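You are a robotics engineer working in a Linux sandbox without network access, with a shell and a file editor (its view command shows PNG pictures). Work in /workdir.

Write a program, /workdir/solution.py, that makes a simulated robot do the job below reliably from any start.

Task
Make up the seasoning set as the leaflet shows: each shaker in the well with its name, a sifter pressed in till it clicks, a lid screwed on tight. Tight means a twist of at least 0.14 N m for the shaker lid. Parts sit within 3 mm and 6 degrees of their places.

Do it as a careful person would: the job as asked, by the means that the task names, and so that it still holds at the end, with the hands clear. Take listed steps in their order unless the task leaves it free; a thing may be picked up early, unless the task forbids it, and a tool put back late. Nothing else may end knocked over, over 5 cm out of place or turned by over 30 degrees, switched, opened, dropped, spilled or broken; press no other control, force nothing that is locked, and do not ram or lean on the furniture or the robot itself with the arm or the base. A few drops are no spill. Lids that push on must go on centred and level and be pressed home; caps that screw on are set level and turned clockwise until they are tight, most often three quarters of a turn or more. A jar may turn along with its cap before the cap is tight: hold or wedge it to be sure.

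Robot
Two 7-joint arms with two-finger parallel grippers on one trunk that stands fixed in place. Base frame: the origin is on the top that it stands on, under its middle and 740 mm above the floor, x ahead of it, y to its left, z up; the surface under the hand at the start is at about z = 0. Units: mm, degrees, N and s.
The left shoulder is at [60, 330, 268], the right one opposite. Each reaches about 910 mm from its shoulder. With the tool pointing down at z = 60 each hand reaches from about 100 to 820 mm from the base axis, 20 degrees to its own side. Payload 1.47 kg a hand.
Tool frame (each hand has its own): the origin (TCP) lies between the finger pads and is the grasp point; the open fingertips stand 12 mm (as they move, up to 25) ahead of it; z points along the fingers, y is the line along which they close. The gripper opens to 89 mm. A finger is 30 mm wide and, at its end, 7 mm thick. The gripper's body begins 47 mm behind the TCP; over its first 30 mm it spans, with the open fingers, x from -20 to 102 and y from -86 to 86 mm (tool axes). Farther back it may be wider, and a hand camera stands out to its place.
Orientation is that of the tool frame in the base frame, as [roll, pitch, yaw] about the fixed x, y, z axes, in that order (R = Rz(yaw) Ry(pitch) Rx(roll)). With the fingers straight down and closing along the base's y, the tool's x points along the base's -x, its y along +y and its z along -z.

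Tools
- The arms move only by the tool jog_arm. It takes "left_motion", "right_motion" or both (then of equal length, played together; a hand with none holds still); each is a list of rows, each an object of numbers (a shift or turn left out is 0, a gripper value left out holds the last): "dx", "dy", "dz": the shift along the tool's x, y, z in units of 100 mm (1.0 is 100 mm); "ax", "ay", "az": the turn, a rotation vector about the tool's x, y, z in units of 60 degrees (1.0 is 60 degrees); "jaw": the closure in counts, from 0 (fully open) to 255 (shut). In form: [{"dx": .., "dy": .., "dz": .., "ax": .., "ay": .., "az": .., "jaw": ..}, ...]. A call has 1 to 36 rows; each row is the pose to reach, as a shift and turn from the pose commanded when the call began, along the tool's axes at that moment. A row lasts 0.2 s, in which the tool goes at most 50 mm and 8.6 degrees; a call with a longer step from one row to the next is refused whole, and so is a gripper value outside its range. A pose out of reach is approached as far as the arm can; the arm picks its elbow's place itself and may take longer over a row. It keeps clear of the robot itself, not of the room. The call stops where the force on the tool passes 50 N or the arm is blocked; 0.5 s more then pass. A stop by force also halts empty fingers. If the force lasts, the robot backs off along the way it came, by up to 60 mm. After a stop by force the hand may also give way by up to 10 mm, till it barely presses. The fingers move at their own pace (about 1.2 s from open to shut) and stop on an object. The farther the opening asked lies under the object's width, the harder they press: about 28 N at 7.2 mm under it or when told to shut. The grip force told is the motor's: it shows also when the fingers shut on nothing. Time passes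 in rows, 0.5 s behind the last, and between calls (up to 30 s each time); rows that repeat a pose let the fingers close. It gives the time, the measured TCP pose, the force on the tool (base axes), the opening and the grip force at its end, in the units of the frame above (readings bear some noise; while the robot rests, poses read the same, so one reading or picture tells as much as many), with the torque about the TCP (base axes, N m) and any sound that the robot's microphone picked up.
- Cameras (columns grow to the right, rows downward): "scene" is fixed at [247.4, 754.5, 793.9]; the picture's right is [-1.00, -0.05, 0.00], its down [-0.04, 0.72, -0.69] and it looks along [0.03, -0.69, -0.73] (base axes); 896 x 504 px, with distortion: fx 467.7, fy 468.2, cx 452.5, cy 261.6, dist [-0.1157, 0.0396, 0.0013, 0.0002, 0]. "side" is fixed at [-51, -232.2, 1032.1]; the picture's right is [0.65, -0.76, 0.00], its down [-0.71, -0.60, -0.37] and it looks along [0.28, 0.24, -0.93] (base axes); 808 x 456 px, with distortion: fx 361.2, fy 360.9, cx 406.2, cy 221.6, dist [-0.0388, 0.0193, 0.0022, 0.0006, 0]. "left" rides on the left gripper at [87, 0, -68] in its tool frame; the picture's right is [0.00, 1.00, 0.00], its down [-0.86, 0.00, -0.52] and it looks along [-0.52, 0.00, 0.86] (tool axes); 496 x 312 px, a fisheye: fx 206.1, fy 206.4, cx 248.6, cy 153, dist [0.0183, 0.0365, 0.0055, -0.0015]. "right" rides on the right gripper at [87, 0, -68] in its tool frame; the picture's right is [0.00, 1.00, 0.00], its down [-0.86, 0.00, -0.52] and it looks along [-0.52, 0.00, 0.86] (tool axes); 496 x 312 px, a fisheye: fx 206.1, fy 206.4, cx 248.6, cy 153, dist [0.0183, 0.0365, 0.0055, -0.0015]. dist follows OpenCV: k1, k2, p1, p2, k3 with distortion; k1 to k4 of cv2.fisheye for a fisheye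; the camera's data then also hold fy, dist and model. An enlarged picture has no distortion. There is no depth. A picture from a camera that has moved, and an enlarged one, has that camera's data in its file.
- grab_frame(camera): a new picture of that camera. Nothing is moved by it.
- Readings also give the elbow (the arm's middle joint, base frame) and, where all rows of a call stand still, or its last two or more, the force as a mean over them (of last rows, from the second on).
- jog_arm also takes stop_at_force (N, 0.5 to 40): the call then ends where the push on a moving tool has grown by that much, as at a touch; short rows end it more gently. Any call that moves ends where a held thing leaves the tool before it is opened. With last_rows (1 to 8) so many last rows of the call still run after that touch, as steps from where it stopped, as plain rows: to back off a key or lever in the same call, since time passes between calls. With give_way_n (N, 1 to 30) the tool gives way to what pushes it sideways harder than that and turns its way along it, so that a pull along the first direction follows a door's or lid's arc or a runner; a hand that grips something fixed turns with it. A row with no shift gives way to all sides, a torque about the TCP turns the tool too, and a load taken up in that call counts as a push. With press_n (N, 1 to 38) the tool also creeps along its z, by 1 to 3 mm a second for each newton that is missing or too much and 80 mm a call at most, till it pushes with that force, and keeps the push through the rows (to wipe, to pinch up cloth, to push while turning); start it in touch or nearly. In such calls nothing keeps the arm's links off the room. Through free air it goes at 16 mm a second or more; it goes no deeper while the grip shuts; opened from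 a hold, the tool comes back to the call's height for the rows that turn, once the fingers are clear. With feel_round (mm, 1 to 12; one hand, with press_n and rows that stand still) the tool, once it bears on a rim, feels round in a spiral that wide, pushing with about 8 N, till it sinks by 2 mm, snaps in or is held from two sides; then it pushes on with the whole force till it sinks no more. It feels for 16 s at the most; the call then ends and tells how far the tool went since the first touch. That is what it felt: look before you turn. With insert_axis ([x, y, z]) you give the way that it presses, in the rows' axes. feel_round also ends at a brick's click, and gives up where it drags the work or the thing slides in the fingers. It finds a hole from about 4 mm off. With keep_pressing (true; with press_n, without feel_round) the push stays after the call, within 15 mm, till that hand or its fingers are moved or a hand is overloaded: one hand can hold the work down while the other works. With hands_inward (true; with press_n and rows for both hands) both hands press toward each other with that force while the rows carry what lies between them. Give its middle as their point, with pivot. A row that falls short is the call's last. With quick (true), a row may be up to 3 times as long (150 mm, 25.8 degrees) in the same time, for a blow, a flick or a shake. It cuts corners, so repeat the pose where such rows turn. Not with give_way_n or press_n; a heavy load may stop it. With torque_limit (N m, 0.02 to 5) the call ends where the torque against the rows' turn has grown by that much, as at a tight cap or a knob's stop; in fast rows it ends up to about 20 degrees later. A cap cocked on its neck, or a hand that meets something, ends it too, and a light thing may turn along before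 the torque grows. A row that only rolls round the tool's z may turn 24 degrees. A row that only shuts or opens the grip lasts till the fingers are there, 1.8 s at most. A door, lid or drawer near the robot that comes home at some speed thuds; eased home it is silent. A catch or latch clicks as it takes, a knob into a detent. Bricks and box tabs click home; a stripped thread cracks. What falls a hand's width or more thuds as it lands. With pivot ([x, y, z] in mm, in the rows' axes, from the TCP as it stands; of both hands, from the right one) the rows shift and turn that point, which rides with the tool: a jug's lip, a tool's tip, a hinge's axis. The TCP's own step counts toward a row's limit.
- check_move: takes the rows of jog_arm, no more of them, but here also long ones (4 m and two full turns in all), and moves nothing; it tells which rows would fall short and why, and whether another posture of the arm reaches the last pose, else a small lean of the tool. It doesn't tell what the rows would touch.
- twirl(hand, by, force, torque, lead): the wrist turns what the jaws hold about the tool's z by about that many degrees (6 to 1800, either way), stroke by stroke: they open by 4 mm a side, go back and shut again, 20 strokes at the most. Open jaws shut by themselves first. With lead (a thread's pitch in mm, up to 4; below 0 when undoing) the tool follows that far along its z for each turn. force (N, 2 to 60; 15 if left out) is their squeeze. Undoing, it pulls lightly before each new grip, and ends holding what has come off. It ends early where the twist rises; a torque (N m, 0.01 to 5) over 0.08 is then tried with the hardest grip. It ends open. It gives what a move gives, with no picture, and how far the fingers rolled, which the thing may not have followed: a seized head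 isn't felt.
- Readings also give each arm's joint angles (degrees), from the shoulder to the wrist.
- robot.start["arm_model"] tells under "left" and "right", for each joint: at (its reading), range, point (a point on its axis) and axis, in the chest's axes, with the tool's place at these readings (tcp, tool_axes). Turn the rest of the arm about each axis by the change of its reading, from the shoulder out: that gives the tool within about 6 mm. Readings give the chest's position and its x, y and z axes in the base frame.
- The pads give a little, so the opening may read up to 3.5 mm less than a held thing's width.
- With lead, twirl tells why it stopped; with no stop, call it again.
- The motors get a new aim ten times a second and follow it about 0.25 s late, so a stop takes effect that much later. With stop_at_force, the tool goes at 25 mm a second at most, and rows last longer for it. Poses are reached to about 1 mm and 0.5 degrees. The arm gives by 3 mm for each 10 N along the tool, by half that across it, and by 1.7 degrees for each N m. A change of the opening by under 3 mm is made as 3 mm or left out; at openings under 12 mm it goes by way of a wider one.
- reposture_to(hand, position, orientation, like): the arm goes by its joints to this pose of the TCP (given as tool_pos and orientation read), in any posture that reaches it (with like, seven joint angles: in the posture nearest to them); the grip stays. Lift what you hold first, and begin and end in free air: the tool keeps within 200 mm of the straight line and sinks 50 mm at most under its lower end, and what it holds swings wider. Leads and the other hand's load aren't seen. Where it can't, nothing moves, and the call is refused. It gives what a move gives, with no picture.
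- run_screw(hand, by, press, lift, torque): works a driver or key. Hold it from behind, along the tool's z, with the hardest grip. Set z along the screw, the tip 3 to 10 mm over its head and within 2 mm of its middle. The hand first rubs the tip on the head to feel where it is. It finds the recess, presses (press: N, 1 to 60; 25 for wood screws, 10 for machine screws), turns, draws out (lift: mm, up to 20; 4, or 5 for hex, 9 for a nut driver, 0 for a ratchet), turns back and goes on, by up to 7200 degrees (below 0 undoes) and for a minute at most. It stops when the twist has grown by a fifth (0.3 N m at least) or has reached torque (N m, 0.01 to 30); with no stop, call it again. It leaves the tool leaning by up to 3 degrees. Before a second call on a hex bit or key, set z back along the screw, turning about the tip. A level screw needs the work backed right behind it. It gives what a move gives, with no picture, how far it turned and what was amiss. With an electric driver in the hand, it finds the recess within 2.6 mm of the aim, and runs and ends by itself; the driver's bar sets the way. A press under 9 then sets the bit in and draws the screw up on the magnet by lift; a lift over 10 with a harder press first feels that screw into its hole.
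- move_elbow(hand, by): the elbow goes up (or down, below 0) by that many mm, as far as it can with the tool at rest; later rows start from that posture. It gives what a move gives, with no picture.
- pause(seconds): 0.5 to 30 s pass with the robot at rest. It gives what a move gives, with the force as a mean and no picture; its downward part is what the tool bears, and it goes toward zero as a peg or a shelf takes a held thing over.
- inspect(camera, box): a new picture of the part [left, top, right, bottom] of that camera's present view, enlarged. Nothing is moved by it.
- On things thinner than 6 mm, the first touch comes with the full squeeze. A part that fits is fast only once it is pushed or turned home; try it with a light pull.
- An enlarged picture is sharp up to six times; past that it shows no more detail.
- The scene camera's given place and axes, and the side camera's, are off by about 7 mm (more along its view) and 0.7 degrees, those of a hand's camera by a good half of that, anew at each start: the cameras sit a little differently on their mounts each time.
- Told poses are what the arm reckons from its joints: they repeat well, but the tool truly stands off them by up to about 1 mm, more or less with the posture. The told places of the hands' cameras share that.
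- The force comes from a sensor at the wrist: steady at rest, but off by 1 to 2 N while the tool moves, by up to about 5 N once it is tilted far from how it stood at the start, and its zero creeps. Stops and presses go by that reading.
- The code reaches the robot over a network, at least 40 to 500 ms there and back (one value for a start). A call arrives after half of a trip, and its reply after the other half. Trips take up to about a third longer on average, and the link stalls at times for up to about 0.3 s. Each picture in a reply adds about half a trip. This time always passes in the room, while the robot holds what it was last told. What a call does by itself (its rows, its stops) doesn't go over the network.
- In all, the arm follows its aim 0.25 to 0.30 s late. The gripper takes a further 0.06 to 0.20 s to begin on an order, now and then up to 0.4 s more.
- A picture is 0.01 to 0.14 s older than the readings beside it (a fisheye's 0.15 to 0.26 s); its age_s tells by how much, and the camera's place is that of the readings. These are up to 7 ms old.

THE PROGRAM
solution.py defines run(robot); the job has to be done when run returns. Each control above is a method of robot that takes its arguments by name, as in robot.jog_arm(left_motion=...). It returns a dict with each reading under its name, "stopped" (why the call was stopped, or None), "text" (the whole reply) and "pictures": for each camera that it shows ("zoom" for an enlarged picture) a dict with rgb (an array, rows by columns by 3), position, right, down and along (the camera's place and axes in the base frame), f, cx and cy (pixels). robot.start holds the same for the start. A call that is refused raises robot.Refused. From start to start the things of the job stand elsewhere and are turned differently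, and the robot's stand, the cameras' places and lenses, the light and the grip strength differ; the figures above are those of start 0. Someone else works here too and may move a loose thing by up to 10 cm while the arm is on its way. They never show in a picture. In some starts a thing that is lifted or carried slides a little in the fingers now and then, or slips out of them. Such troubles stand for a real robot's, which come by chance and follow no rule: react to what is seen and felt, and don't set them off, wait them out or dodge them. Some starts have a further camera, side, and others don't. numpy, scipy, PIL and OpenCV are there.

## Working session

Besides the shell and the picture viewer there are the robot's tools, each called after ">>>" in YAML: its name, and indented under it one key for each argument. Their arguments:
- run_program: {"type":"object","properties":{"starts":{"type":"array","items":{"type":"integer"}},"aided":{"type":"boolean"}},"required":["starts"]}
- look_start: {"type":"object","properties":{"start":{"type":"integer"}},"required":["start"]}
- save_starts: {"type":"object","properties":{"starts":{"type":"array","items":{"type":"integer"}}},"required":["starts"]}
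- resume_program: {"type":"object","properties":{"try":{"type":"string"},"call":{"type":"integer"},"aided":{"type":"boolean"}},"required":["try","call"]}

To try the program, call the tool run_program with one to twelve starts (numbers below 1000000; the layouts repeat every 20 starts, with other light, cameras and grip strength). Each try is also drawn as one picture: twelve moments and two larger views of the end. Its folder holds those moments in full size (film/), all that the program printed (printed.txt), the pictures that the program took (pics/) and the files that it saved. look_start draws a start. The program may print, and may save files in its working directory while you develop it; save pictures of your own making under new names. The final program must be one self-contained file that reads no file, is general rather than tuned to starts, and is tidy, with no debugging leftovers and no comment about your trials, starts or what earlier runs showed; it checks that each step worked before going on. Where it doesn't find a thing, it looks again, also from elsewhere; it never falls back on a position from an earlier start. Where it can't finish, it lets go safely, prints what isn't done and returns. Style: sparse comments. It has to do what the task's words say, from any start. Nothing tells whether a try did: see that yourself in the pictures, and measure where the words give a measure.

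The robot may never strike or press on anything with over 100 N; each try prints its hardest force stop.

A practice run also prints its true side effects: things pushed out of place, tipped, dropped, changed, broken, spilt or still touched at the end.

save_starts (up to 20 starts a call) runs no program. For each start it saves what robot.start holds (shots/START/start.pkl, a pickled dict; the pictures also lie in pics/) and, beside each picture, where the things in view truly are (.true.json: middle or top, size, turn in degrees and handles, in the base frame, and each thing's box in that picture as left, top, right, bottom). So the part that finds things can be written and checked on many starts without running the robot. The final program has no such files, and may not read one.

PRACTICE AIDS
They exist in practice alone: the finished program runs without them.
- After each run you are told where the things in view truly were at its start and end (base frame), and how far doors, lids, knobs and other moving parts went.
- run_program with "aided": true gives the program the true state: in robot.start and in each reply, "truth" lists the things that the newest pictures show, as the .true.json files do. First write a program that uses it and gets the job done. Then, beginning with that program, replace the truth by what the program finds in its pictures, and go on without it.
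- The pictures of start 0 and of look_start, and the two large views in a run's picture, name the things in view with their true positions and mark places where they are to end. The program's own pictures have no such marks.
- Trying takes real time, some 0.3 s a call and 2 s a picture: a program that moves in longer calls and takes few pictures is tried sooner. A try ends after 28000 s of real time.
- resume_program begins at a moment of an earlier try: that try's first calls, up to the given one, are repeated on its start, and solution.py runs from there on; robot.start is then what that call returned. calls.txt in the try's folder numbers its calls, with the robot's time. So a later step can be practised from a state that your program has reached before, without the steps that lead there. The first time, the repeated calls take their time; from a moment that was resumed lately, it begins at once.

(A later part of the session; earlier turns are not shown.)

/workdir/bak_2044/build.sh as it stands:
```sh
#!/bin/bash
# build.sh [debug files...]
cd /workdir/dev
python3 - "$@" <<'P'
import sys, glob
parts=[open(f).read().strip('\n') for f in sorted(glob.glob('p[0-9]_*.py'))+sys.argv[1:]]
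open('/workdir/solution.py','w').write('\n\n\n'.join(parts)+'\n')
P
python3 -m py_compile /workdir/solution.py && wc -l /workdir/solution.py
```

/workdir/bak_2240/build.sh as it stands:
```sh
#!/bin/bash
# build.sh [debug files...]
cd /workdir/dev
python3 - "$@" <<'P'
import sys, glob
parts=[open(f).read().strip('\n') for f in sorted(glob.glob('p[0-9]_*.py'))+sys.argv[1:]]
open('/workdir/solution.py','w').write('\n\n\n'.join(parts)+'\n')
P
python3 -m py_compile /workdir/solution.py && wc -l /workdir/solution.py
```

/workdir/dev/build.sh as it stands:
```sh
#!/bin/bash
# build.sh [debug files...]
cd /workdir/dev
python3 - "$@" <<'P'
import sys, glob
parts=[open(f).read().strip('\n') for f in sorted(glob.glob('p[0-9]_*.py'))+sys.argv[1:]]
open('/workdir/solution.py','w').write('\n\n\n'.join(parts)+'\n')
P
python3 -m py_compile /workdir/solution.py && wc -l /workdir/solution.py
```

>>> resume_program:
  try: "050_start488"
  call: 624

```text
start 488: the program ran to its end; ended at 945 s after 50 calls; force stops 0; side effects: se lid1 is still touched; picture: runs/051_start488/film.png
truly, at the start (base frame, mm): seasoning block middle [219.0, 202.0, 15.0], turned -87.0 degrees; garlic shaker middle [322.0, 554.0, 46.0], turned -58.0 degrees; paprika shaker middle [241.0, 523.0, 46.0], turned -4.0 degrees; basil shaker middle [259.0, 437.0, 46.0], turned -95.0 degrees; pepper shaker middle [171.0, 573.0, 46.0], turned 106.0 degrees; sifter middle [153.0, -43.0, 16.0], turned 90.0 degrees; sifter middle [153.0, -115.0, 16.0], turned 90.0 degrees; sifter middle [191.0, -169.0, 16.0], turned 14.0 degrees; sifter middle [225.0, -115.0, 16.0], turned 90.0 degrees; shaker lid middle [85.0, -215.0, 10.0], turned -155.0 degrees; shaker lid middle [345.0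, -205.0, 16.0], turned 24.0 degrees; shaker lid middle [284.0, 3.0, 17.0], turned -174.0 degrees; shaker lid middle [184.0, -236.0, 16.0], turned -64.0 degrees; seasoning set leaflet middle [480.0, 274.0, 133.0], turned -84.0 degrees; shaker board middle [220.0, 489.0, 5.0], turned -98.0 degrees; basil plant middle [525.0, -411.0, 125.0], turned -90.0 degrees
truly, at the end (base frame, mm): seasoning block middle [219.0, 202.0, 15.0], turned -87.0 degrees; garlic shaker middle [225.0, 316.0, 46.0], turned 93.0 degrees; paprika shaker middle [230.0, 240.0, 46.0], turned -177.0 degrees; basil shaker middle [234.0, 165.0, 46.0], turned 93.0 degrees; pepper shaker middle [237.0, 90.0, 46.0], turned -177.0 degrees; sifter middle [230.0, 240.0, 81.0], turned -28.0 degrees; sifter middle [234.0, 165.0, 81.0], turned 92.0 degrees; sifter middle [237.0, 90.0, 81.0], turned 138.0 degrees; sifter middle [225.0, 316.0, 81.0], turned 78.0 degrees; shaker lid middle [85.0, -215.0, 10.0], turned -155.0 degrees; shaker lid middle [225.0, 316.0, 86.0], turned 151.0 degrees; shaker lid middle [284.0, 3.0, 17.0], turned -174.0 degrees; shaker lid middle [184.0, -236.0, 16.0], turned -64.0 degrees; shaker board middle [220.0, 489.0, 5.0], turned -98.0 degrees; seasoning set leaflet middle [480.0, 274.0, 133.0], turned -84.0 degrees; lid board middle [225.0, -115.0, 5.0], turned -90.0 degrees
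[0.57, 0.6, 0.47, 0.53, 0.6, 0.43]
weigh 0.50 at 118.1
weigh 1.87 at 115.0
True [224.5 316.4 105.4]
[1.87, 1.77, 1.87, 1.8, 1.77, 1.77]
```

```bash
cd /workdir/dev && ./build.sh && mkdir -p /workdir/bak_1400 && cp p*.py build.sh /workdir/bak_1400/ && cp /workdir/solution.py /workdir/bak_1400/solution_tidy4.py && wc /workdir/solution.py && diff /workdir/bak_1200/solution_tidy3.py /workdir/solution.py
```

```text
1895 /workdir/solution.py
 1895 12132 93791 /workdir/solution.py
27a28
> SHAKER_WEIGHT = 1.5  # N
407a409,420
>     def weigh(self):
>         return -np.mean([self.call('pause', seconds=1)[self.side + '_wrist_force'][2] for _ in range(3)])
> 
>     def snagged(self, unladen):
>         """Lifts the held cap a little; if a shaker's weight comes along, sets it down again and tells so."""
>         low = self.p
>         self.glide(low + 9 * UP)
>         if self.weigh() - unladen < 0.4 * SHAKER_WEIGHT:
>             return False
>         self.feel(low - 6 * UP, 3.5, 1.5)
>         return True
> 
1586,1587c1599,1607
<         self.take(seen, grasp)
<         if kind == 'lid' and slant(grasp.load.R) < 1 and (spice := self.seat_under(seen, 4)) and seen.p[2] < SEAT[kind] + PROUD[kind]:
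---
>         self.pick_up(seen, grasp)
> 
>     def pick_up(self, part, grasp):
>         """Takes a part and lifts it; a lid that has caught its thread is screwed on instead."""
>         arm, on_shaker = grasp.arm, part.kind in ROUND and part.p[2] > NECK_TOP - 10
>         unladen = arm.weigh() if on_shaker else None
>         self.take(part, grasp)
>         spice = part.kind == 'lid' and slant(grasp.load.R) < 1 and self.seat_under(part, 4)
>         if on_shaker and (spice and part.p[2] < SEAT['lid'] + PROUD['lid'] or arm.snagged(unladen)):
1589c1609,1613
<             return self.screw_lid(arm, spice)
---
>             if spice:
>                 return self.screw_lid(arm, spice)
>             self.failures.append(holding(part, grasp.load))
>             arm.glide(arm.p - APPROACH * arm.R[:, 2])
>             raise Trouble(f'a shaker comes along with the {part.kind}')
1722,1727c1746
<         arm.feel(p - 3 * UP, 3.5, 1.5)
<         if arm.p[2] - p[2] > (2.5 if kind == 'sifter' else PROUD[kind]):
<             arm.jog([{}] * 6, press_n=6)
<             if kind == 'shaker' and PROUD[kind] < arm.p[2] - p[2] < ENTRY[kind] - 5:
<                 arm.feel(at_height(arm.p, p[2] - 3), 3.5, 1.5)
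<         if arm.p[2] - p[2] > PROUD[kind]:
---
>         if not self.lower(arm, p):
1739a1759,1770
> 
>     def lower(self, arm, p):
>         """Feels its way down with the held part, and tells whether that went in."""
>         kind = arm.load.kind
>         unladen = arm.weigh() if kind in ROUND else None
>         arm.feel(p - 3 * UP, 3.5, 1.5)
>         if arm.p[2] - p[2] > (2.5 if kind == 'sifter' else PROUD[kind]):
>             arm.jog([{}] * 6, press_n=6)
>             arm.rest()
>             if kind == 'shaker' and PROUD[kind] < arm.p[2] - p[2] < ENTRY[kind] - 5:
>                 arm.feel(at_height(arm.p, p[2] - 3), 3.5, 1.5)
>         return arm.p[2] - p[2] < PROUD[kind] or kind in ROUND and arm.snagged(unladen)
```

>>> run_program:
  starts: [380,381,382,383,384,385,386,387,388,389,390,391]

```text
start 380: the program ran to its end; ended at 1355 s after 703 calls; force stops 0; side effects: none; picture: runs/052_start380/film.png
truly, at the start (base frame, mm): seasoning block middle [307.0, 78.0, 15.0], turned -95.0 degrees; garlic shaker middle [321.0, 443.0, 46.0], turned -81.0 degrees; paprika shaker middle [258.0, 425.0, 46.0], turned 78.0 degrees; basil shaker middle [447.0, 426.0, 21.0], turned 38.0 degrees; pepper shaker middle [262.0, 288.0, 46.0], turned 1.0 degrees; sifter middle [253.0, -143.0, 16.0], turned 90.0 degrees; sifter middle [126.0, -240.0, 6.0], turned 17.0 degrees; sifter middle [353.0, -119.0, 16.0], turned 60.0 degrees; sifter middle [313.0, -207.0, 16.0], turned 110.0 degrees; shaker lid middle [220.0, -321.0, 16.0], turned -10.0 degrees; shaker lid middle [298.0, -274.0, 20.0], turned 167.0 degrees; shaker lid middle [428.0, -275.0, 20.0], turned 159.0 degrees; shaker lid middle [424.0, -142.0, 20.0], turned -61.0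 degrees; seasoning set leaflet middle [562.0, 199.0, 133.0], turned -90.0 degrees; lid board middle [325.0, -215.0, 5.0], turned -90.0 degrees; shaker board middle [310.0, 374.0, 5.0], turned -87.0 degrees
truly, at the end (base frame, mm): seasoning block middle [307.0, 78.0, 15.0], turned -95.0 degrees; garlic shaker middle [329.0, 189.0, 46.0], turned -95.0 degrees; paprika shaker middle [323.0, 114.0, 46.0], turned 177.0 degrees; basil shaker middle [316.0, 39.0, 46.0], turned 85.0 degrees; pepper shaker middle [309.0, -35.0, 46.0], turned 83.0 degrees; sifter middle [323.0, 114.0, 81.0], turned -123.0 degrees; sifter middle [309.0, -35.0, 81.0], turned -52.0 degrees; sifter middle [329.0, 189.0, 81.0], turned 115.0 degrees; sifter middle [316.0, 39.0, 81.0], turned -111.0 degrees; shaker lid middle [309.0, -35.0, 80.0], turned -134.0 degrees; shaker lid middle [316.0, 39.0, 80.0], turned 37.0 degrees; shaker lid middle [323.0, 114.0, 80.0], turned 91.0 degrees; shaker lid middle [329.0, 189.0, 80.0], turned -97.0 degrees; lid board middle [325.0, -215.0, 5.0], turned -90.0 degrees; shaker board middle [310.0, 374.0, 5.0], turned -87.0 degrees; basil plant middle [625.0, -511.0, 125.0], turned -90.0 degrees

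start 381: the program ran to its end; ended at 1157 s after 675 calls; force stops 0; side effects: none; picture: runs/052_start381/film.png
truly, at the start (base frame, mm): seasoning block middle [261.0, 155.0, 15.0], turned -97.0 degrees; garlic shaker middle [341.0, 502.0, 46.0], turned -113.0 degrees; paprika shaker middle [276.0, 481.0, 46.0], turned 95.0 degrees; basil shaker middle [397.0, 396.0, 21.0], turned -76.0 degrees; pepper shaker middle [277.0, 359.0, 46.0], turned 16.0 degrees; sifter middle [203.0, -93.0, 16.0], turned 90.0 degrees; sifter middle [42.0, -217.0, 6.0], turned -22.0 degrees; sifter middle [299.0, -104.0, 16.0], turned 85.0 degrees; sifter middle [275.0, -165.0, 16.0], turned 90.0 degrees; shaker lid middle [207.0, -261.0, 20.0], turned -29.0 degrees; shaker lid middle [304.0, -264.0, 20.0], turned -179.0 degrees; shaker lid middle [377.0, -55.0, 16.0], turned 34.0 degrees; shaker lid middle [372.0, -192.0, 20.0], turned 44.0 degrees; seasoning set leaflet middle [527.0, 160.0, 133.0], turned -90.0 degrees; lid board middle [275.0, -165.0, 5.0], turned -90.0 degrees; shaker board middle [256.0, 433.0, 5.0], turned -87.0 degrees
truly, at the end (base frame, mm): seasoning block middle [261.0, 155.0, 15.0], turned -97.0 degrees; garlic shaker middle [287.0, 264.0, 46.0], turned -98.0 degrees; paprika shaker middle [277.0, 190.0, 46.0], turned -97.0 degrees; basil shaker middle [268.0, 116.0, 46.0], turned -95.0 degrees; pepper shaker middle [259.0, 41.0, 46.0], turned -5.0 degrees; sifter middle [277.0, 190.0, 81.0], turned -142.0 degrees; sifter middle [259.0, 41.0, 81.0], turned -35.0 degrees; sifter middle [287.0, 264.0, 81.0], turned 51.0 degrees; sifter middle [268.0, 116.0, 81.0], turned -50.0 degrees; shaker lid middle [259.0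, 41.0, 80.0], turned 124.0 degrees; shaker lid middle [268.0, 116.0, 80.0], turned 153.0 degrees; shaker lid middle [287.0, 264.0, 80.0], turned -14.0 degrees; shaker lid middle [277.0, 190.0, 80.0], turned 94.0 degrees; basil plant middle [575.0, -461.0, 125.0], turned -90.0 degrees; shaker board middle [256.0, 433.0, 5.0], turned -87.0 degrees; lid board middle [275.0, -165.0, 5.0], turned -90.0 degrees

start 382: the program ran to its end; ended at 1095 s after 646 calls; force stops 0; side effects: none; picture: runs/052_start382/film.png
truly, at the start (base frame, mm): seasoning block middle [309.0, 91.0, 15.0], turned -92.0 degrees; garlic shaker middle [374.0, 415.0, 46.0], turned -160.0 degrees; paprika shaker middle [312.0, 413.0, 46.0], turned 12.0 degrees; basil shaker middle [394.0, 328.0, 46.0], turned 31.0 degrees; pepper shaker middle [296.0, 346.0, 46.0], turned -156.0 degrees; sifter middle [180.0, -50.0, 6.0], turned -84.0 degrees; sifter middle [253.0, -215.0, 16.0], turned 90.0 degrees; sifter middle [389.0, -200.0, 16.0], turned -33.0 degrees; sifter middle [317.0, -252.0, 16.0], turned 105.0 degrees; shaker lid middle [238.0, -273.0, 20.0], turned 154.0 degrees; shaker lid middle [321.0, -318.0, 20.0], turned -105.0 degrees; shaker lid middle [398.0, -108.0, 20.0], turned -128.0 degrees; shaker lid middle [406.0, -299.0, 20.0], turned 167.0 degrees; basil plant middle [625.0, -511.0, 125.0], turned -90.0 degrees; lid board middle [325.0, -215.0, 5.0], turned -90.0 degrees; seasoning set leaflet middle [581.0, 173.0, 133.0], turned -79.0 degrees
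truly, at the end (base frame, mm): seasoning block middle [310.0, 91.0, 15.0], turned -92.0 degrees; garlic shaker middle [326.0, 203.0, 46.0], turned 176.0 degrees; paprika shaker middle [323.0, 128.0, 46.0], turned -91.0 degrees; basil shaker middle [320.0, 53.0, 46.0], turned -91.0 degrees; pepper shaker middle [317.0, -21.0, 46.0], turned -1.0 degrees; sifter middle [326.0, 203.0, 81.0], turned 10.0 degrees; sifter middle [317.0, -21.0, 81.0], turned 164.0 degrees; sifter middle [323.0, 128.0, 81.0], turned 14.0 degrees; sifter middle [320.0, 53.0, 81.0], turned 29.0 degrees; shaker lid middle [317.0, -21.0, 80.0], turned -74.0 degrees; shaker lid middle [323.0, 128.0, 80.0], turned -105.0 degrees; shaker lid middle [326.0, 203.0, 80.0], turned 50.0 degrees; shaker lid middle [320.0, 53.0, 80.0], turned 106.0 degrees; lid board middle [325.0, -215.0, 5.0], turned -90.0 degrees; shaker board middle [303.0, 376.0, 5.0], turned -82.0 degrees; basil plant middle [625.0, -511.0, 125.0], turned -90.0 degrees
the paprika did not go in
the sifter did not go in

start 383: the program ran to its end; ended at 1022 s after 628 calls; force stops 0; side effects: none; picture: runs/052_start383/film.png
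truly, at the start (base frame, mm): seasoning block middle [300.0, 103.0, 15.0], turned -84.0 degrees; garlic shaker middle [366.0, 472.0, 46.0], turned -106.0 degrees; paprika shaker middle [274.0, 426.0, 46.0], turned -98.0 degrees; basil shaker middle [347.0, 311.0, 46.0], turned 79.0 degrees; pepper shaker middle [255.0, 356.0, 46.0], turned 1.0 degrees; sifter middle [255.0, -143.0, 16.0], turned 90.0 degrees; sifter middle [254.0, -215.0, 16.0], turned 90.0 degrees; sifter middle [345.0, -126.0, 16.0], turned 1.0 degrees; sifter middle [366.0, -231.0, 16.0], turned -3.0 degrees; shaker lid middle [193.0, -274.0, 10.0], turned -157.0 degrees; shaker lid middle [326.0, -287.0, 20.0], turned 90.0 degrees; shaker lid middle [401.0, -169.0, 20.0], turned -166.0 degrees; shaker lid middle [408.0, -309.0, 20.0], turned 178.0 degrees; lid board middle [326.0, -215.0, 5.0], turned -90.0 degrees; seasoning set leaflet middle [568.0, 84.0, 133.0], turned -87.0 degrees; basil plant middle [625.0, -511.0, 125.0], turned -90.0 degrees
truly, at the end (base frame, mm): seasoning block middle [300.0, 103.0, 15.0], turned -84.0 degrees; garlic shaker middle [301.0, 216.0, 46.0], turned -84.0 degrees; paprika shaker middle [309.0, 141.0, 46.0], turned 6.0 degrees; basil shaker middle [316.0, 67.0, 46.0], turned 6.0 degrees; pepper shaker middle [323.0, -8.0, 46.0], turned 5.0 degrees; sifter middle [309.0, 141.0, 81.0], turned 81.0 degrees; sifter middle [316.0, 67.0, 81.0], turned -144.0 degrees; sifter middle [301.0, 216.0, 81.0], turned -99.0 degrees; sifter middle [323.0, -8.0, 81.0], turned -100.0 degrees; shaker lid middle [323.0, -8.0, 80.0], turned 28.0 degrees; shaker lid middle [309.0, 141.0, 80.0], turned 78.0 degrees; shaker lid middle [301.0, 216.0, 80.0], turned 65.0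 degrees; shaker lid middle [316.0, 67.0, 80.0], turned 72.0 degrees; lid board middle [326.0, -215.0, 5.0], turned -90.0 degrees; shaker board middle [320.0, 380.0, 5.0], turned -90.0 degrees; basil plant middle [625.0, -511.0, 125.0], turned -90.0 degrees
the right arm finds no way to [330. -58. 163.]

start 384: the program ran to its end; ended at 1244 s after 719 calls; force stops 0; side effects: none; picture: runs/052_start384/film.png
truly, at the start (base frame, mm): seasoning block middle [316.0, 106.0, 15.0], turned -99.0 degrees; garlic shaker middle [343.0, 458.0, 46.0], turned -159.0 degrees; paprika shaker middle [285.0, 407.0, 46.0], turned -98.0 degrees; basil shaker middle [369.0, 349.0, 46.0], turned -81.0 degrees; pepper shaker middle [278.0, 340.0, 46.0], turned -88.0 degrees; sifter middle [253.0, -143.0, 16.0], turned 90.0 degrees; sifter middle [253.0, -215.0, 16.0], turned 90.0 degrees; sifter middle [327.0, -110.0, 16.0], turned 94.0 degrees; sifter middle [404.0, -315.0, 16.0], turned -115.0 degrees; shaker lid middle [197.0, -297.0, 15.0], turned 43.0 degrees; shaker lid middle [325.0, -287.0, 20.0], turned 90.0 degrees; shaker lid middle [434.0, -120.0, 18.0], turned 172.0 degrees; shaker lid middle [320.0, -215.0, 20.0], turned -65.0 degrees; seasoning set leaflet middle [574.0, 157.0, 133.0], turned -101.0 degrees; lid board middle [325.0, -215.0, 5.0], turned -90.0 degrees; shaker board middle [319.0, 390.0, 5.0], turned -84.0 degrees
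truly, at the end (base frame, mm): seasoning block middle [316.0, 106.0, 15.0], turned -99.0 degrees; garlic shaker middle [345.0, 215.0, 46.0], turned 172.0 degrees; paprika shaker middle [334.0, 142.0, 46.0], turned -7.0 degrees; basil shaker middle [322.0, 67.0, 46.0], turned -98.0 degrees; pepper shaker middle [311.0, -7.0, 46.0], turned 172.0 degrees; sifter middle [334.0, 142.0, 81.0], turned 52.0 degrees; sifter middle [311.0, -7.0, 81.0], turned -67.0 degrees; sifter middle [345.0, 215.0, 81.0], turned -173.0 degrees; sifter middle [322.0, 67.0, 81.0], turned 142.0 degrees; shaker lid middle [311.0, -7.0, 80.0], turned 25.0 degrees; shaker lid middle [334.0, 142.0, 80.0], turned 102.0 degrees; shaker lid middle [322.0, 67.0, 80.0], turned 12.0 degrees; shaker lid middle [345.0, 215.0, 80.0], turned -48.0 degrees; lid board middle [325.0, -215.0, 5.0], turned -90.0 degrees; shaker board middle [319.0, 390.0, 5.0], turned -84.0 degrees; basil plant middle [625.0, -511.0, 125.0], turned -90.0 degrees
the lid has slipped out of the fingers
the fingers did not get round the lid
the lid is not where it was thought to be

start 385: the program ran to its end; ended at 1025 s after 626 calls; force stops 0; side effects: none; picture: runs/052_start385/film.png
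truly, at the start (base frame, mm): seasoning block middle [323.0, 192.0, 15.0], turned -92.0 degrees; garlic shaker middle [367.0, 576.0, 46.0], turned 110.0 degrees; paprika shaker middle [284.0, 526.0, 46.0], turned 76.0 degrees; basil shaker middle [363.0, 438.0, 46.0], turned -89.0 degrees; pepper shaker middle [294.0, 459.0, 46.0], turned 118.0 degrees; sifter middle [218.0, 73.0, 6.0], turned -38.0 degrees; sifter middle [114.0, -216.0, 6.0], turned -176.0 degrees; sifter middle [427.0, -169.0, 16.0], turned -169.0 degrees; sifter middle [325.0, -33.0, 16.0], turned -71.0 degrees; shaker lid middle [257.0, -156.0, 20.0], turned -89.0 degrees; shaker lid middle [319.0, -218.0, 20.0], turned 161.0 degrees; shaker lid middle [430.0, 0.0, 16.0], turned 170.0 degrees; shaker lid middle [397.0, -115.0, 20.0], turned 90.0 degrees; lid board middle [325.0, -115.0, 5.0], turned -90.0 degrees; seasoning set leaflet middle [567.0, 260.0, 133.0], turned -86.0 degrees; shaker board middle [319.0, 486.0, 5.0], turned -92.0 degrees
truly, at the end (base frame, mm): seasoning block middle [323.0, 192.0, 15.0], turned -92.0 degrees; garlic shaker middle [339.0, 305.0, 46.0], turned 177.0 degrees; paprika shaker middle [337.0, 229.0, 46.0], turned 0.0 degrees; basil shaker middle [334.0, 155.0, 46.0], turned -92.0 degrees; pepper shaker middle [331.0, 79.0, 46.0], turned 88.0 degrees; sifter middle [337.0, 229.0, 81.0], turned 105.0 degrees; sifter middle [331.0, 79.0, 81.0], turned 103.0 degrees; sifter middle [334.0, 155.0, 81.0], turned 58.0 degrees; sifter middle [339.0, 305.0, 81.0], turned 102.0 degrees; shaker lid middle [334.0, 155.0, 80.0], turned 95.0 degrees; shaker lid middle [331.0, 79.0, 80.0], turned 125.0 degrees; shaker lid middle [337.0, 229.0, 80.0], turned -89.0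 degrees; shaker lid middle [339.0, 305.0, 80.0], turned 102.0 degrees; shaker board middle [319.0, 486.0, 5.0], turned -92.0 degrees; basil plant middle [625.0, -411.0, 125.0], turned -90.0 degrees; lid board middle [325.0, -115.0, 5.0], turned -90.0 degrees

start 386: the program ran to its end; ended at 1282 s after 735 calls; force stops 0; side effects: none; picture: runs/052_start386/film.png
truly, at the start (base frame, mm): seasoning block middle [272.0, 144.0, 15.0], turned -88.0 degrees; garlic shaker middle [290.0, 456.0, 46.0], turned -41.0 degrees; paprika shaker middle [202.0, 472.0, 46.0], turned 25.0 degrees; basil shaker middle [318.0, 351.0, 46.0], turned -140.0 degrees; pepper shaker middle [224.0, 384.0, 46.0], turned -94.0 degrees; sifter middle [203.0, -93.0, 16.0], turned 90.0 degrees; sifter middle [203.0, -165.0, 16.0], turned 90.0 degrees; sifter middle [377.0, -59.0, 16.0], turned -107.0 degrees; sifter middle [363.0, -269.0, 16.0], turned 142.0 degrees; shaker lid middle [109.0, -228.0, 10.0], turned 170.0 degrees; shaker lid middle [269.0, -176.0, 20.0], turned 178.0 degrees; shaker lid middle [230.0, -282.0, 17.0], turned -48.0 degrees; shaker lid middle [313.0, -71.0, 20.0], turned 34.0 degrees; seasoning set leaflet middle [523.0, 128.0, 133.0], turned -88.0 degrees; lid board middle [275.0, -165.0, 5.0], turned -90.0 degrees; shaker board middle [270.0, 430.0, 5.0], turned -90.0 degrees
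truly, at the end (base frame, mm): seasoning block middle [272.0, 144.0, 15.0], turned -88.0 degrees; garlic shaker middle [280.0, 257.0, 46.0], turned 3.0 degrees; paprika shaker middle [283.0, 181.0, 46.0], turned -88.0 degrees; basil shaker middle [285.0, 106.0, 46.0], turned 91.0 degrees; pepper shaker middle [288.0, 32.0, 46.0], turned -88.0 degrees; sifter middle [280.0, 257.0, 81.0], turned -147.0 degrees; sifter middle [285.0, 106.0, 81.0], turned -119.0 degrees; sifter middle [283.0, 181.0, 81.0], turned -118.0 degrees; sifter middle [288.0, 32.0, 81.0], turned 2.0 degrees; shaker lid middle [288.0, 32.0, 80.0], turned -177.0 degrees; shaker lid middle [283.0, 181.0, 80.0], turned 18.0 degrees; shaker lid middle [285.0, 106.0, 80.0], turned 91.0 degrees; shaker lid middle [280.0, 257.0, 80.0], turned -21.0 degrees; basil plant middle [575.0, -461.0, 125.0], turned -90.0 degrees; shaker board middle [270.0, 430.0, 5.0], turned -90.0 degrees; lid board middle [275.0, -165.0, 5.0], turned -90.0 degrees
the fingers did not get round the sifter
the sifter is not where it was thought to be

start 387: the program ran to its end; ended at 1241 s after 751 calls; force stops 0; side effects: none; picture: runs/052_start387/film.png
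truly, at the start (base frame, mm): seasoning block middle [270.0, 127.0, 15.0], turned -86.0 degrees; garlic shaker middle [314.0, 575.0, 21.0], turned -166.0 degrees; paprika shaker middle [254.0, 449.0, 46.0], turned 38.0 degrees; basil shaker middle [361.0, 363.0, 46.0], turned -81.0 degrees; pepper shaker middle [269.0, 334.0, 46.0], turned -176.0 degrees; sifter middle [203.0, -93.0, 16.0], turned 90.0 degrees; sifter middle [53.0, -179.0, 6.0], turned 7.0 degrees; sifter middle [275.0, -104.0, 16.0], turned 46.0 degrees; sifter middle [314.0, -179.0, 16.0], turned -80.0 degrees; shaker lid middle [172.0, -271.0, 17.0], turned -163.0 degrees; shaker lid middle [244.0, -282.0, 18.0], turned 40.0 degrees; shaker lid middle [374.0, -132.0, 20.0], turned 108.0 degrees; shaker lid middle [337.0, -282.0, 17.0], turned -95.0 degrees; seasoning set leaflet middle [522.0, 256.0, 133.0], turned -92.0 degrees; lid board middle [275.0, -165.0, 5.0], turned -90.0 degrees; basil plant middle [575.0, -461.0, 125.0], turned -90.0 degrees
truly, at the end (base frame, mm): seasoning block middle [270.0, 127.0, 15.0], turned -86.0 degrees; garlic shaker middle [274.0, 240.0, 46.0], turned 93.0 degrees; paprika shaker middle [279.0, 165.0, 46.0], turned -174.0 degrees; basil shaker middle [285.0, 91.0, 46.0], turned 94.0 degrees; pepper shaker middle [290.0, 16.0, 46.0], turned -176.0 degrees; sifter middle [274.0, 240.0, 81.0], turned 108.0 degrees; sifter middle [290.0, 16.0, 81.0], turned 4.0 degrees; sifter middle [279.0, 165.0, 81.0], turned -99.0 degrees; sifter middle [285.0, 91.0, 81.0], turned -56.0 degrees; shaker lid middle [290.0, 16.0, 80.0], turned 137.0 degrees; shaker lid middle [285.0, 91.0, 80.0], turned 164.0 degrees; shaker lid middle [274.0, 240.0, 80.0], turned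 -93.0 degrees; shaker lid middle [279.0, 165.0, 80.0], turned -18.0 degrees; basil plant middle [575.0, -461.0, 125.0], turned -90.0 degrees; shaker board middle [274.0, 424.0, 5.0], turned -86.0 degrees; lid board middle [275.0, -165.0, 5.0], turned -90.0 degrees
the fingers did not get round the sifter
the sifter is not where it was thought to be

start 388: the program ran to its end; ended at 1224 s after 742 calls; force stops 0; side effects: none; picture: runs/052_start388/film.png
truly, at the start (base frame, mm): seasoning block middle [219.0, 202.0, 15.0], turned -87.0 degrees; garlic shaker middle [322.0, 554.0, 46.0], turned -58.0 degrees; paprika shaker middle [241.0, 522.0, 46.0], turned -4.0 degrees; basil shaker middle [259.0, 437.0, 46.0], turned -95.0 degrees; pepper shaker middle [172.0, 573.0, 46.0], turned 106.0 degrees; sifter middle [153.0, -43.0, 16.0], turned 90.0 degrees; sifter middle [153.0, -115.0, 16.0], turned 90.0 degrees; sifter middle [191.0, -169.0, 16.0], turned 13.0 degrees; sifter middle [225.0, -115.0, 16.0], turned 90.0 degrees; shaker lid middle [85.0, -215.0, 10.0], turned -155.0 degrees; shaker lid middle [344.0, -205.0, 16.0], turned 24.0 degrees; shaker lid middle [284.0, 3.0, 17.0], turned -174.0 degrees; shaker lid middle [184.0, -236.0, 16.0], turned -64.0 degrees; seasoning set leaflet middle [480.0, 274.0, 133.0], turned -84.0 degrees; lid board middle [225.0, -115.0, 5.0], turned -90.0 degrees; shaker board middle [220.0, 489.0, 5.0], turned -98.0 degrees
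truly, at the end (base frame, mm): seasoning block middle [219.0, 202.0, 15.0], turned -87.0 degrees; garlic shaker middle [226.0, 315.0, 46.0], turned -86.0 degrees; paprika shaker middle [230.0, 240.0, 46.0], turned 2.0 degrees; basil shaker middle [233.0, 165.0, 46.0], turned 92.0 degrees; pepper shaker middle [237.0, 90.0, 46.0], turned 3.0 degrees; sifter middle [226.0, 315.0, 81.0], turned -71.0 degrees; sifter middle [230.0, 240.0, 81.0], turned 2.0 degrees; sifter middle [237.0, 90.0, 81.0], turned -102.0 degrees; sifter middle [233.0, 165.0, 81.0], turned -149.0 degrees; shaker lid middle [237.0, 90.0, 80.0], turned 144.0 degrees; shaker lid middle [226.0, 315.0, 80.0], turned -41.0 degrees; shaker lid middle [230.0, 240.0, 80.0], turned -139.0 degrees; shaker lid middle [233.0, 165.0, 80.0], turned 175.0 degrees; basil plant middle [525.0, -411.0, 125.0], turned -90.0 degrees; shaker board middle [220.0, 489.0, 5.0], turned -98.0 degrees; seasoning set leaflet middle [480.0, 274.0, 133.0], turned -84.0 degrees
the garlic did not go in

start 389: the program ran to its end; ended at 1230 s after 703 calls; force stops 0; side effects: none; picture: runs/052_start389/film.png
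truly, at the start (base frame, mm): seasoning block middle [264.0, 136.0, 15.0], turned -91.0 degrees; garlic shaker middle [344.0, 507.0, 46.0], turned -115.0 degrees; paprika shaker middle [209.0, 462.0, 46.0], turned 156.0 degrees; basil shaker middle [339.0, 370.0, 46.0], turned -124.0 degrees; pepper shaker middle [248.0, 360.0, 46.0], turned 162.0 degrees; sifter middle [203.0, -93.0, 16.0], turned 90.0 degrees; sifter middle [214.0, -202.0, 16.0], turned -141.0 degrees; sifter middle [336.0, -227.0, 16.0], turned -82.0 degrees; sifter middle [359.0, -152.0, 16.0], turned 94.0 degrees; shaker lid middle [161.0, -273.0, 15.0], turned -130.0 degrees; shaker lid middle [248.0, -273.0, 20.0], turned 69.0 degrees; shaker lid middle [342.0, -70.0, 20.0], turned -46.0 degrees; shaker lid middle [346.0, -286.0, 17.0], turned 91.0 degrees; seasoning set leaflet middle [510.0, 203.0, 133.0], turned -85.0 degrees; lid board middle [275.0, -165.0, 5.0], turned -90.0 degrees; shaker board middle [267.0, 437.0, 5.0], turned -89.0 degrees
truly, at the end (base frame, mm): seasoning block middle [264.0, 136.0, 15.0], turned -91.0 degrees; garlic shaker middle [278.0, 248.0, 46.0], turned -1.0 degrees; paprika shaker middle [277.0, 173.0, 46.0], turned -92.0 degrees; basil shaker middle [275.0, 98.0, 46.0], turned -92.0 degrees; pepper shaker middle [273.0, 23.0, 46.0], turned 89.0 degrees; sifter middle [278.0, 248.0, 81.0], turned -76.0 degrees; sifter middle [277.0, 173.0, 81.0], turned 14.0 degrees; sifter middle [275.0, 98.0, 81.0], turned 149.0 degrees; sifter middle [273.0, 23.0, 81.0], turned -77.0 degrees; shaker lid middle [273.0, 23.0, 80.0], turned -151.0 degrees; shaker lid middle [275.0, 98.0, 80.0], turned -110.0 degrees; shaker lid middle [278.0, 248.0, 80.0], turned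 -59.0 degrees; shaker lid middle [277.0, 173.0, 80.0], turned -4.0 degrees; basil plant middle [575.0, -461.0, 125.0], turned -90.0 degrees; shaker board middle [267.0, 437.0, 5.0], turned -89.0 degrees; lid board middle [275.0, -165.0, 5.0], turned -90.0 degrees
the sifter did not go in

start 390: the program ran to its end; ended at 1128 s after 645 calls; force stops 0; side effects: none; picture: runs/052_start390/film.png
truly, at the start (base frame, mm): seasoning block middle [299.0, 193.0, 15.0], turned -85.0 degrees; garlic shaker middle [337.0, 568.0, 46.0], turned -1.0 degrees; paprika shaker middle [274.0, 473.0, 46.0], turned 14.0 degrees; basil shaker middle [391.0, 391.0, 46.0], turned -76.0 degrees; pepper shaker middle [348.0, 502.0, 46.0], turned -68.0 degrees; sifter middle [253.0, -43.0, 16.0], turned 90.0 degrees; sifter middle [253.0, -218.0, 16.0], turned -115.0 degrees; sifter middle [311.0, -50.0, 16.0], turned 155.0 degrees; sifter middle [328.0, -166.0, 16.0], turned 37.0 degrees; shaker lid middle [181.0, -221.0, 10.0], turned -76.0 degrees; shaker lid middle [400.0, -112.0, 20.0], turned 156.0 degrees; shaker lid middle [390.0, -7.0, 20.0], turned 176.0 degrees; shaker lid middle [386.0, -230.0, 19.0], turned -91.0 degrees; seasoning set leaflet middle [571.0, 238.0, 133.0], turned -83.0 degrees; lid board middle [325.0, -115.0, 5.0], turned -90.0 degrees
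truly, at the end (base frame, mm): seasoning block middle [299.0, 193.0, 15.0], turned -85.0 degrees; garlic shaker middle [300.0, 306.0, 46.0], turned 95.0 degrees; paprika shaker middle [307.0, 231.0, 46.0], turned 95.0 degrees; basil shaker middle [314.0, 157.0, 46.0], turned 96.0 degrees; pepper shaker middle [321.0, 82.0, 46.0], turned 95.0 degrees; sifter middle [307.0, 231.0, 81.0], turned -10.0 degrees; sifter middle [314.0, 157.0, 81.0], turned 66.0 degrees; sifter middle [300.0, 306.0, 81.0], turned 5.0 degrees; sifter middle [321.0, 82.0, 81.0], turned -24.0 degrees; shaker lid middle [314.0, 157.0, 80.0], turned -128.0 degrees; shaker lid middle [300.0, 306.0, 80.0], turned 118.0 degrees; shaker lid middle [307.0, 231.0, 80.0], turned 25.0 degrees; shaker lid middle [321.0, 82.0, 80.0], turned 13.0 degrees; shaker board middle [320.0, 480.0, 5.0], turned -90.0 degrees; basil plant middle [625.0, -411.0, 125.0], turned -90.0 degrees; lid board middle [325.0, -115.0, 5.0], turned -90.0 degrees
the pepper did not go in

start 391: the program ran to its end; ended at 1366 s after 715 calls; force stops 0; side effects: none; picture: runs/052_start391/film.png
truly, at the start (base frame, mm): seasoning block middle [299.0, 97.0, 15.0], turned -91.0 degrees; garlic shaker middle [355.0, 450.0, 46.0], turned -151.0 degrees; paprika shaker middle [247.0, 532.0, 21.0], turned -154.0 degrees; basil shaker middle [398.0, 314.0, 46.0], turned 62.0 degrees; pepper shaker middle [294.0, 305.0, 46.0], turned 41.0 degrees; sifter middle [253.0, -143.0, 16.0], turned 90.0 degrees; sifter middle [248.0, -254.0, 16.0], turned 86.0 degrees; sifter middle [325.0, -143.0, 16.0], turned 90.0 degrees; sifter middle [325.0, -215.0, 16.0], turned 90.0 degrees; shaker lid middle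 [183.0, -321.0, 10.0], turned -171.0 degrees; shaker lid middle [274.0, -336.0, 16.0], turned 117.0 degrees; shaker lid middle [383.0, -139.0, 20.0], turned -33.0 degrees; shaker lid middle [398.0, -334.0, 17.0], turned -154.0 degrees; seasoning set leaflet middle [567.0, 153.0, 133.0], turned -89.0 degrees; lid board middle [325.0, -215.0, 5.0], turned -90.0 degrees; basil plant middle [625.0, -511.0, 125.0], turned -90.0 degrees
truly, at the end (base frame, mm): seasoning block middle [299.0, 97.0, 15.0], turned -91.0 degrees; garlic shaker middle [313.0, 210.0, 46.0], turned -1.0 degrees; paprika shaker middle [312.0, 135.0, 46.0], turned -2.0 degrees; basil shaker middle [310.0, 60.0, 46.0], turned 180.0 degrees; pepper shaker middle [309.0, -15.0, 46.0], turned -90.0 degrees; sifter middle [312.0, 135.0, 81.0], turned 59.0 degrees; sifter middle [309.0, -15.0, 81.0], turned -120.0 degrees; sifter middle [313.0, 210.0, 81.0], turned -106.0 degrees; sifter middle [310.0, 60.0, 81.0], turned 120.0 degrees; shaker lid middle [309.0, -15.0, 80.0], turned -137.0 degrees; shaker lid middle [310.0, 60.0, 80.0], turned -174.0 degrees; shaker lid middle [313.0, 210.0, 80.0], turned -169.0 degrees; shaker lid middle [312.0, 135.0, 80.0], turned 32.0 degrees; lid board middle [325.0, -215.0, 5.0], turned -90.0 degrees; shaker board middle [320.0, 380.0, 5.0], turned -90.0 degrees; basil plant middle [625.0, -511.0, 125.0], turned -90.0 degrees
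the sifter did not go in
```

```bash
cd /workdir/runs; for d in 052_start3*; do echo "== $d: $(tr '\n' '|' < $d/printed.txt)"; done; ls 052_start384; grep -n -i "twirl" 052_start384/calls.txt | head -20; grep -n "def screw_lid" -A48 /workdir/solution.py
```

```text
== 052_start380: 
== 052_start381: 
== 052_start382: the paprika did not go in|the sifter did not go in|
== 052_start383: the right arm finds no way to [330. -58. 163.]|
== 052_start384: the lid has slipped out of the fingers|the fingers did not get round the lid|the lid is not where it was thought to be|
== 052_start385: 
== 052_start386: the fingers did not get round the sifter|the sifter is not where it was thought to be|
== 052_start387: the fingers did not get round the sifter|the sifter is not where it was thought to be|
== 052_start388: the garlic did not go in|
== 052_start389: the sifter did not go in|
== 052_start390: the pepper did not go in|
== 052_start391: the sifter did not go in|
calls.txt
film
film.png
pics
printed.txt
solution.py
516:516 791.5 s twirl
594:594 971.4 s twirl
657:657 1105.0 s twirl
714:714 1237.2 s twirl
1806:    def screw_lid(self, arm, spice):
1807-        """Turns the lid tight. One that binds early or never does is taken off again."""
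1808-        rolled = 0.0
1809-        for _ in range(2):
1810-            text = arm.call('twirl', hand=arm.side, by=720, force=20, torque=LID_TORQUE, lead=THREAD_PITCH)['text']
1811-            rolled += sum(map(float, re.findall(r'fingers rolled: (-?[\d.]+)', text)))
1812-            tight = 'rose to the torque' in text
1813-            if tight:
1814-                break
1815-        if tight and rolled > 270:
1816-            self.done(spice, 'lid')
1817-        else:
1818-            self.unscrew(arm)
1819-        arm.glide(arm.p + LIFT * UP)
1820-        if spice in self.waiting('lid'):
1821-            raise Trouble(f'the {spice} lid did not come tight')
1822-
1823-    def unscrew(self, arm):
1824-        """Turns a lid off its thread and keeps it in the fingers."""
1825-        text = arm.call('twirl', hand=arm.side, by=-900, force=30, torque=3 * LID_TORQUE, lead=-THREAD_PITCH)['text']
1826-        if 'still held' not in text:
1827-            arm.grip(AJAR)
1828-            arm.glide(arm.p + LIFT * UP)
1829-            raise Trouble('a lid did not come off')
1830-        _, load, _ = loads('lid')[0]
1831-        arm.load, arm.gripped = load.moved(load.p), arm.width
1832-        self.lose(None)
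1833-
1834-    # ---- the whole
1835-
1836-    def advance(self, kind):
1837-        """Does the next piece of work on the parts of one kind."""
1838-        arm = next((arm for arm in self.arms if arm.load is not None), None)
1839-        parts = [t for t in self.loose if t.kind == kind]
1840-        missing = len(parts) < len(self.waiting(kind))
1841-        doubts = [t for t in self.doubts if (t.kind in ROUND) == (kind in ROUND)]
1842-        if arm:
1843-            (self.insert if arm.faults < TRIES else self.put_down if arm.faults < 2 * TRIES else self.let_go)(arm)
1844-        elif missing and doubts:
1845-            part = max(doubts, key=lambda t: t.score + 0.3 * (t.kind == kind))
1846-            if part.name == 'gap':
1847-                self.fish(part)
1848-            else:
1849-                self.fetch(kind, part)
1850-        elif missing and (self.lost is not None or not self.swept or not parts):
1851-            self.seek(kind)
1852-        else:
1853-            plans = [(*next(self.grasps(t, self.onward(t)), (np.inf, None)), t) for t in parts]
1854-            _, grasp, part = min(plans, key=lambda plan: plan[0])
```

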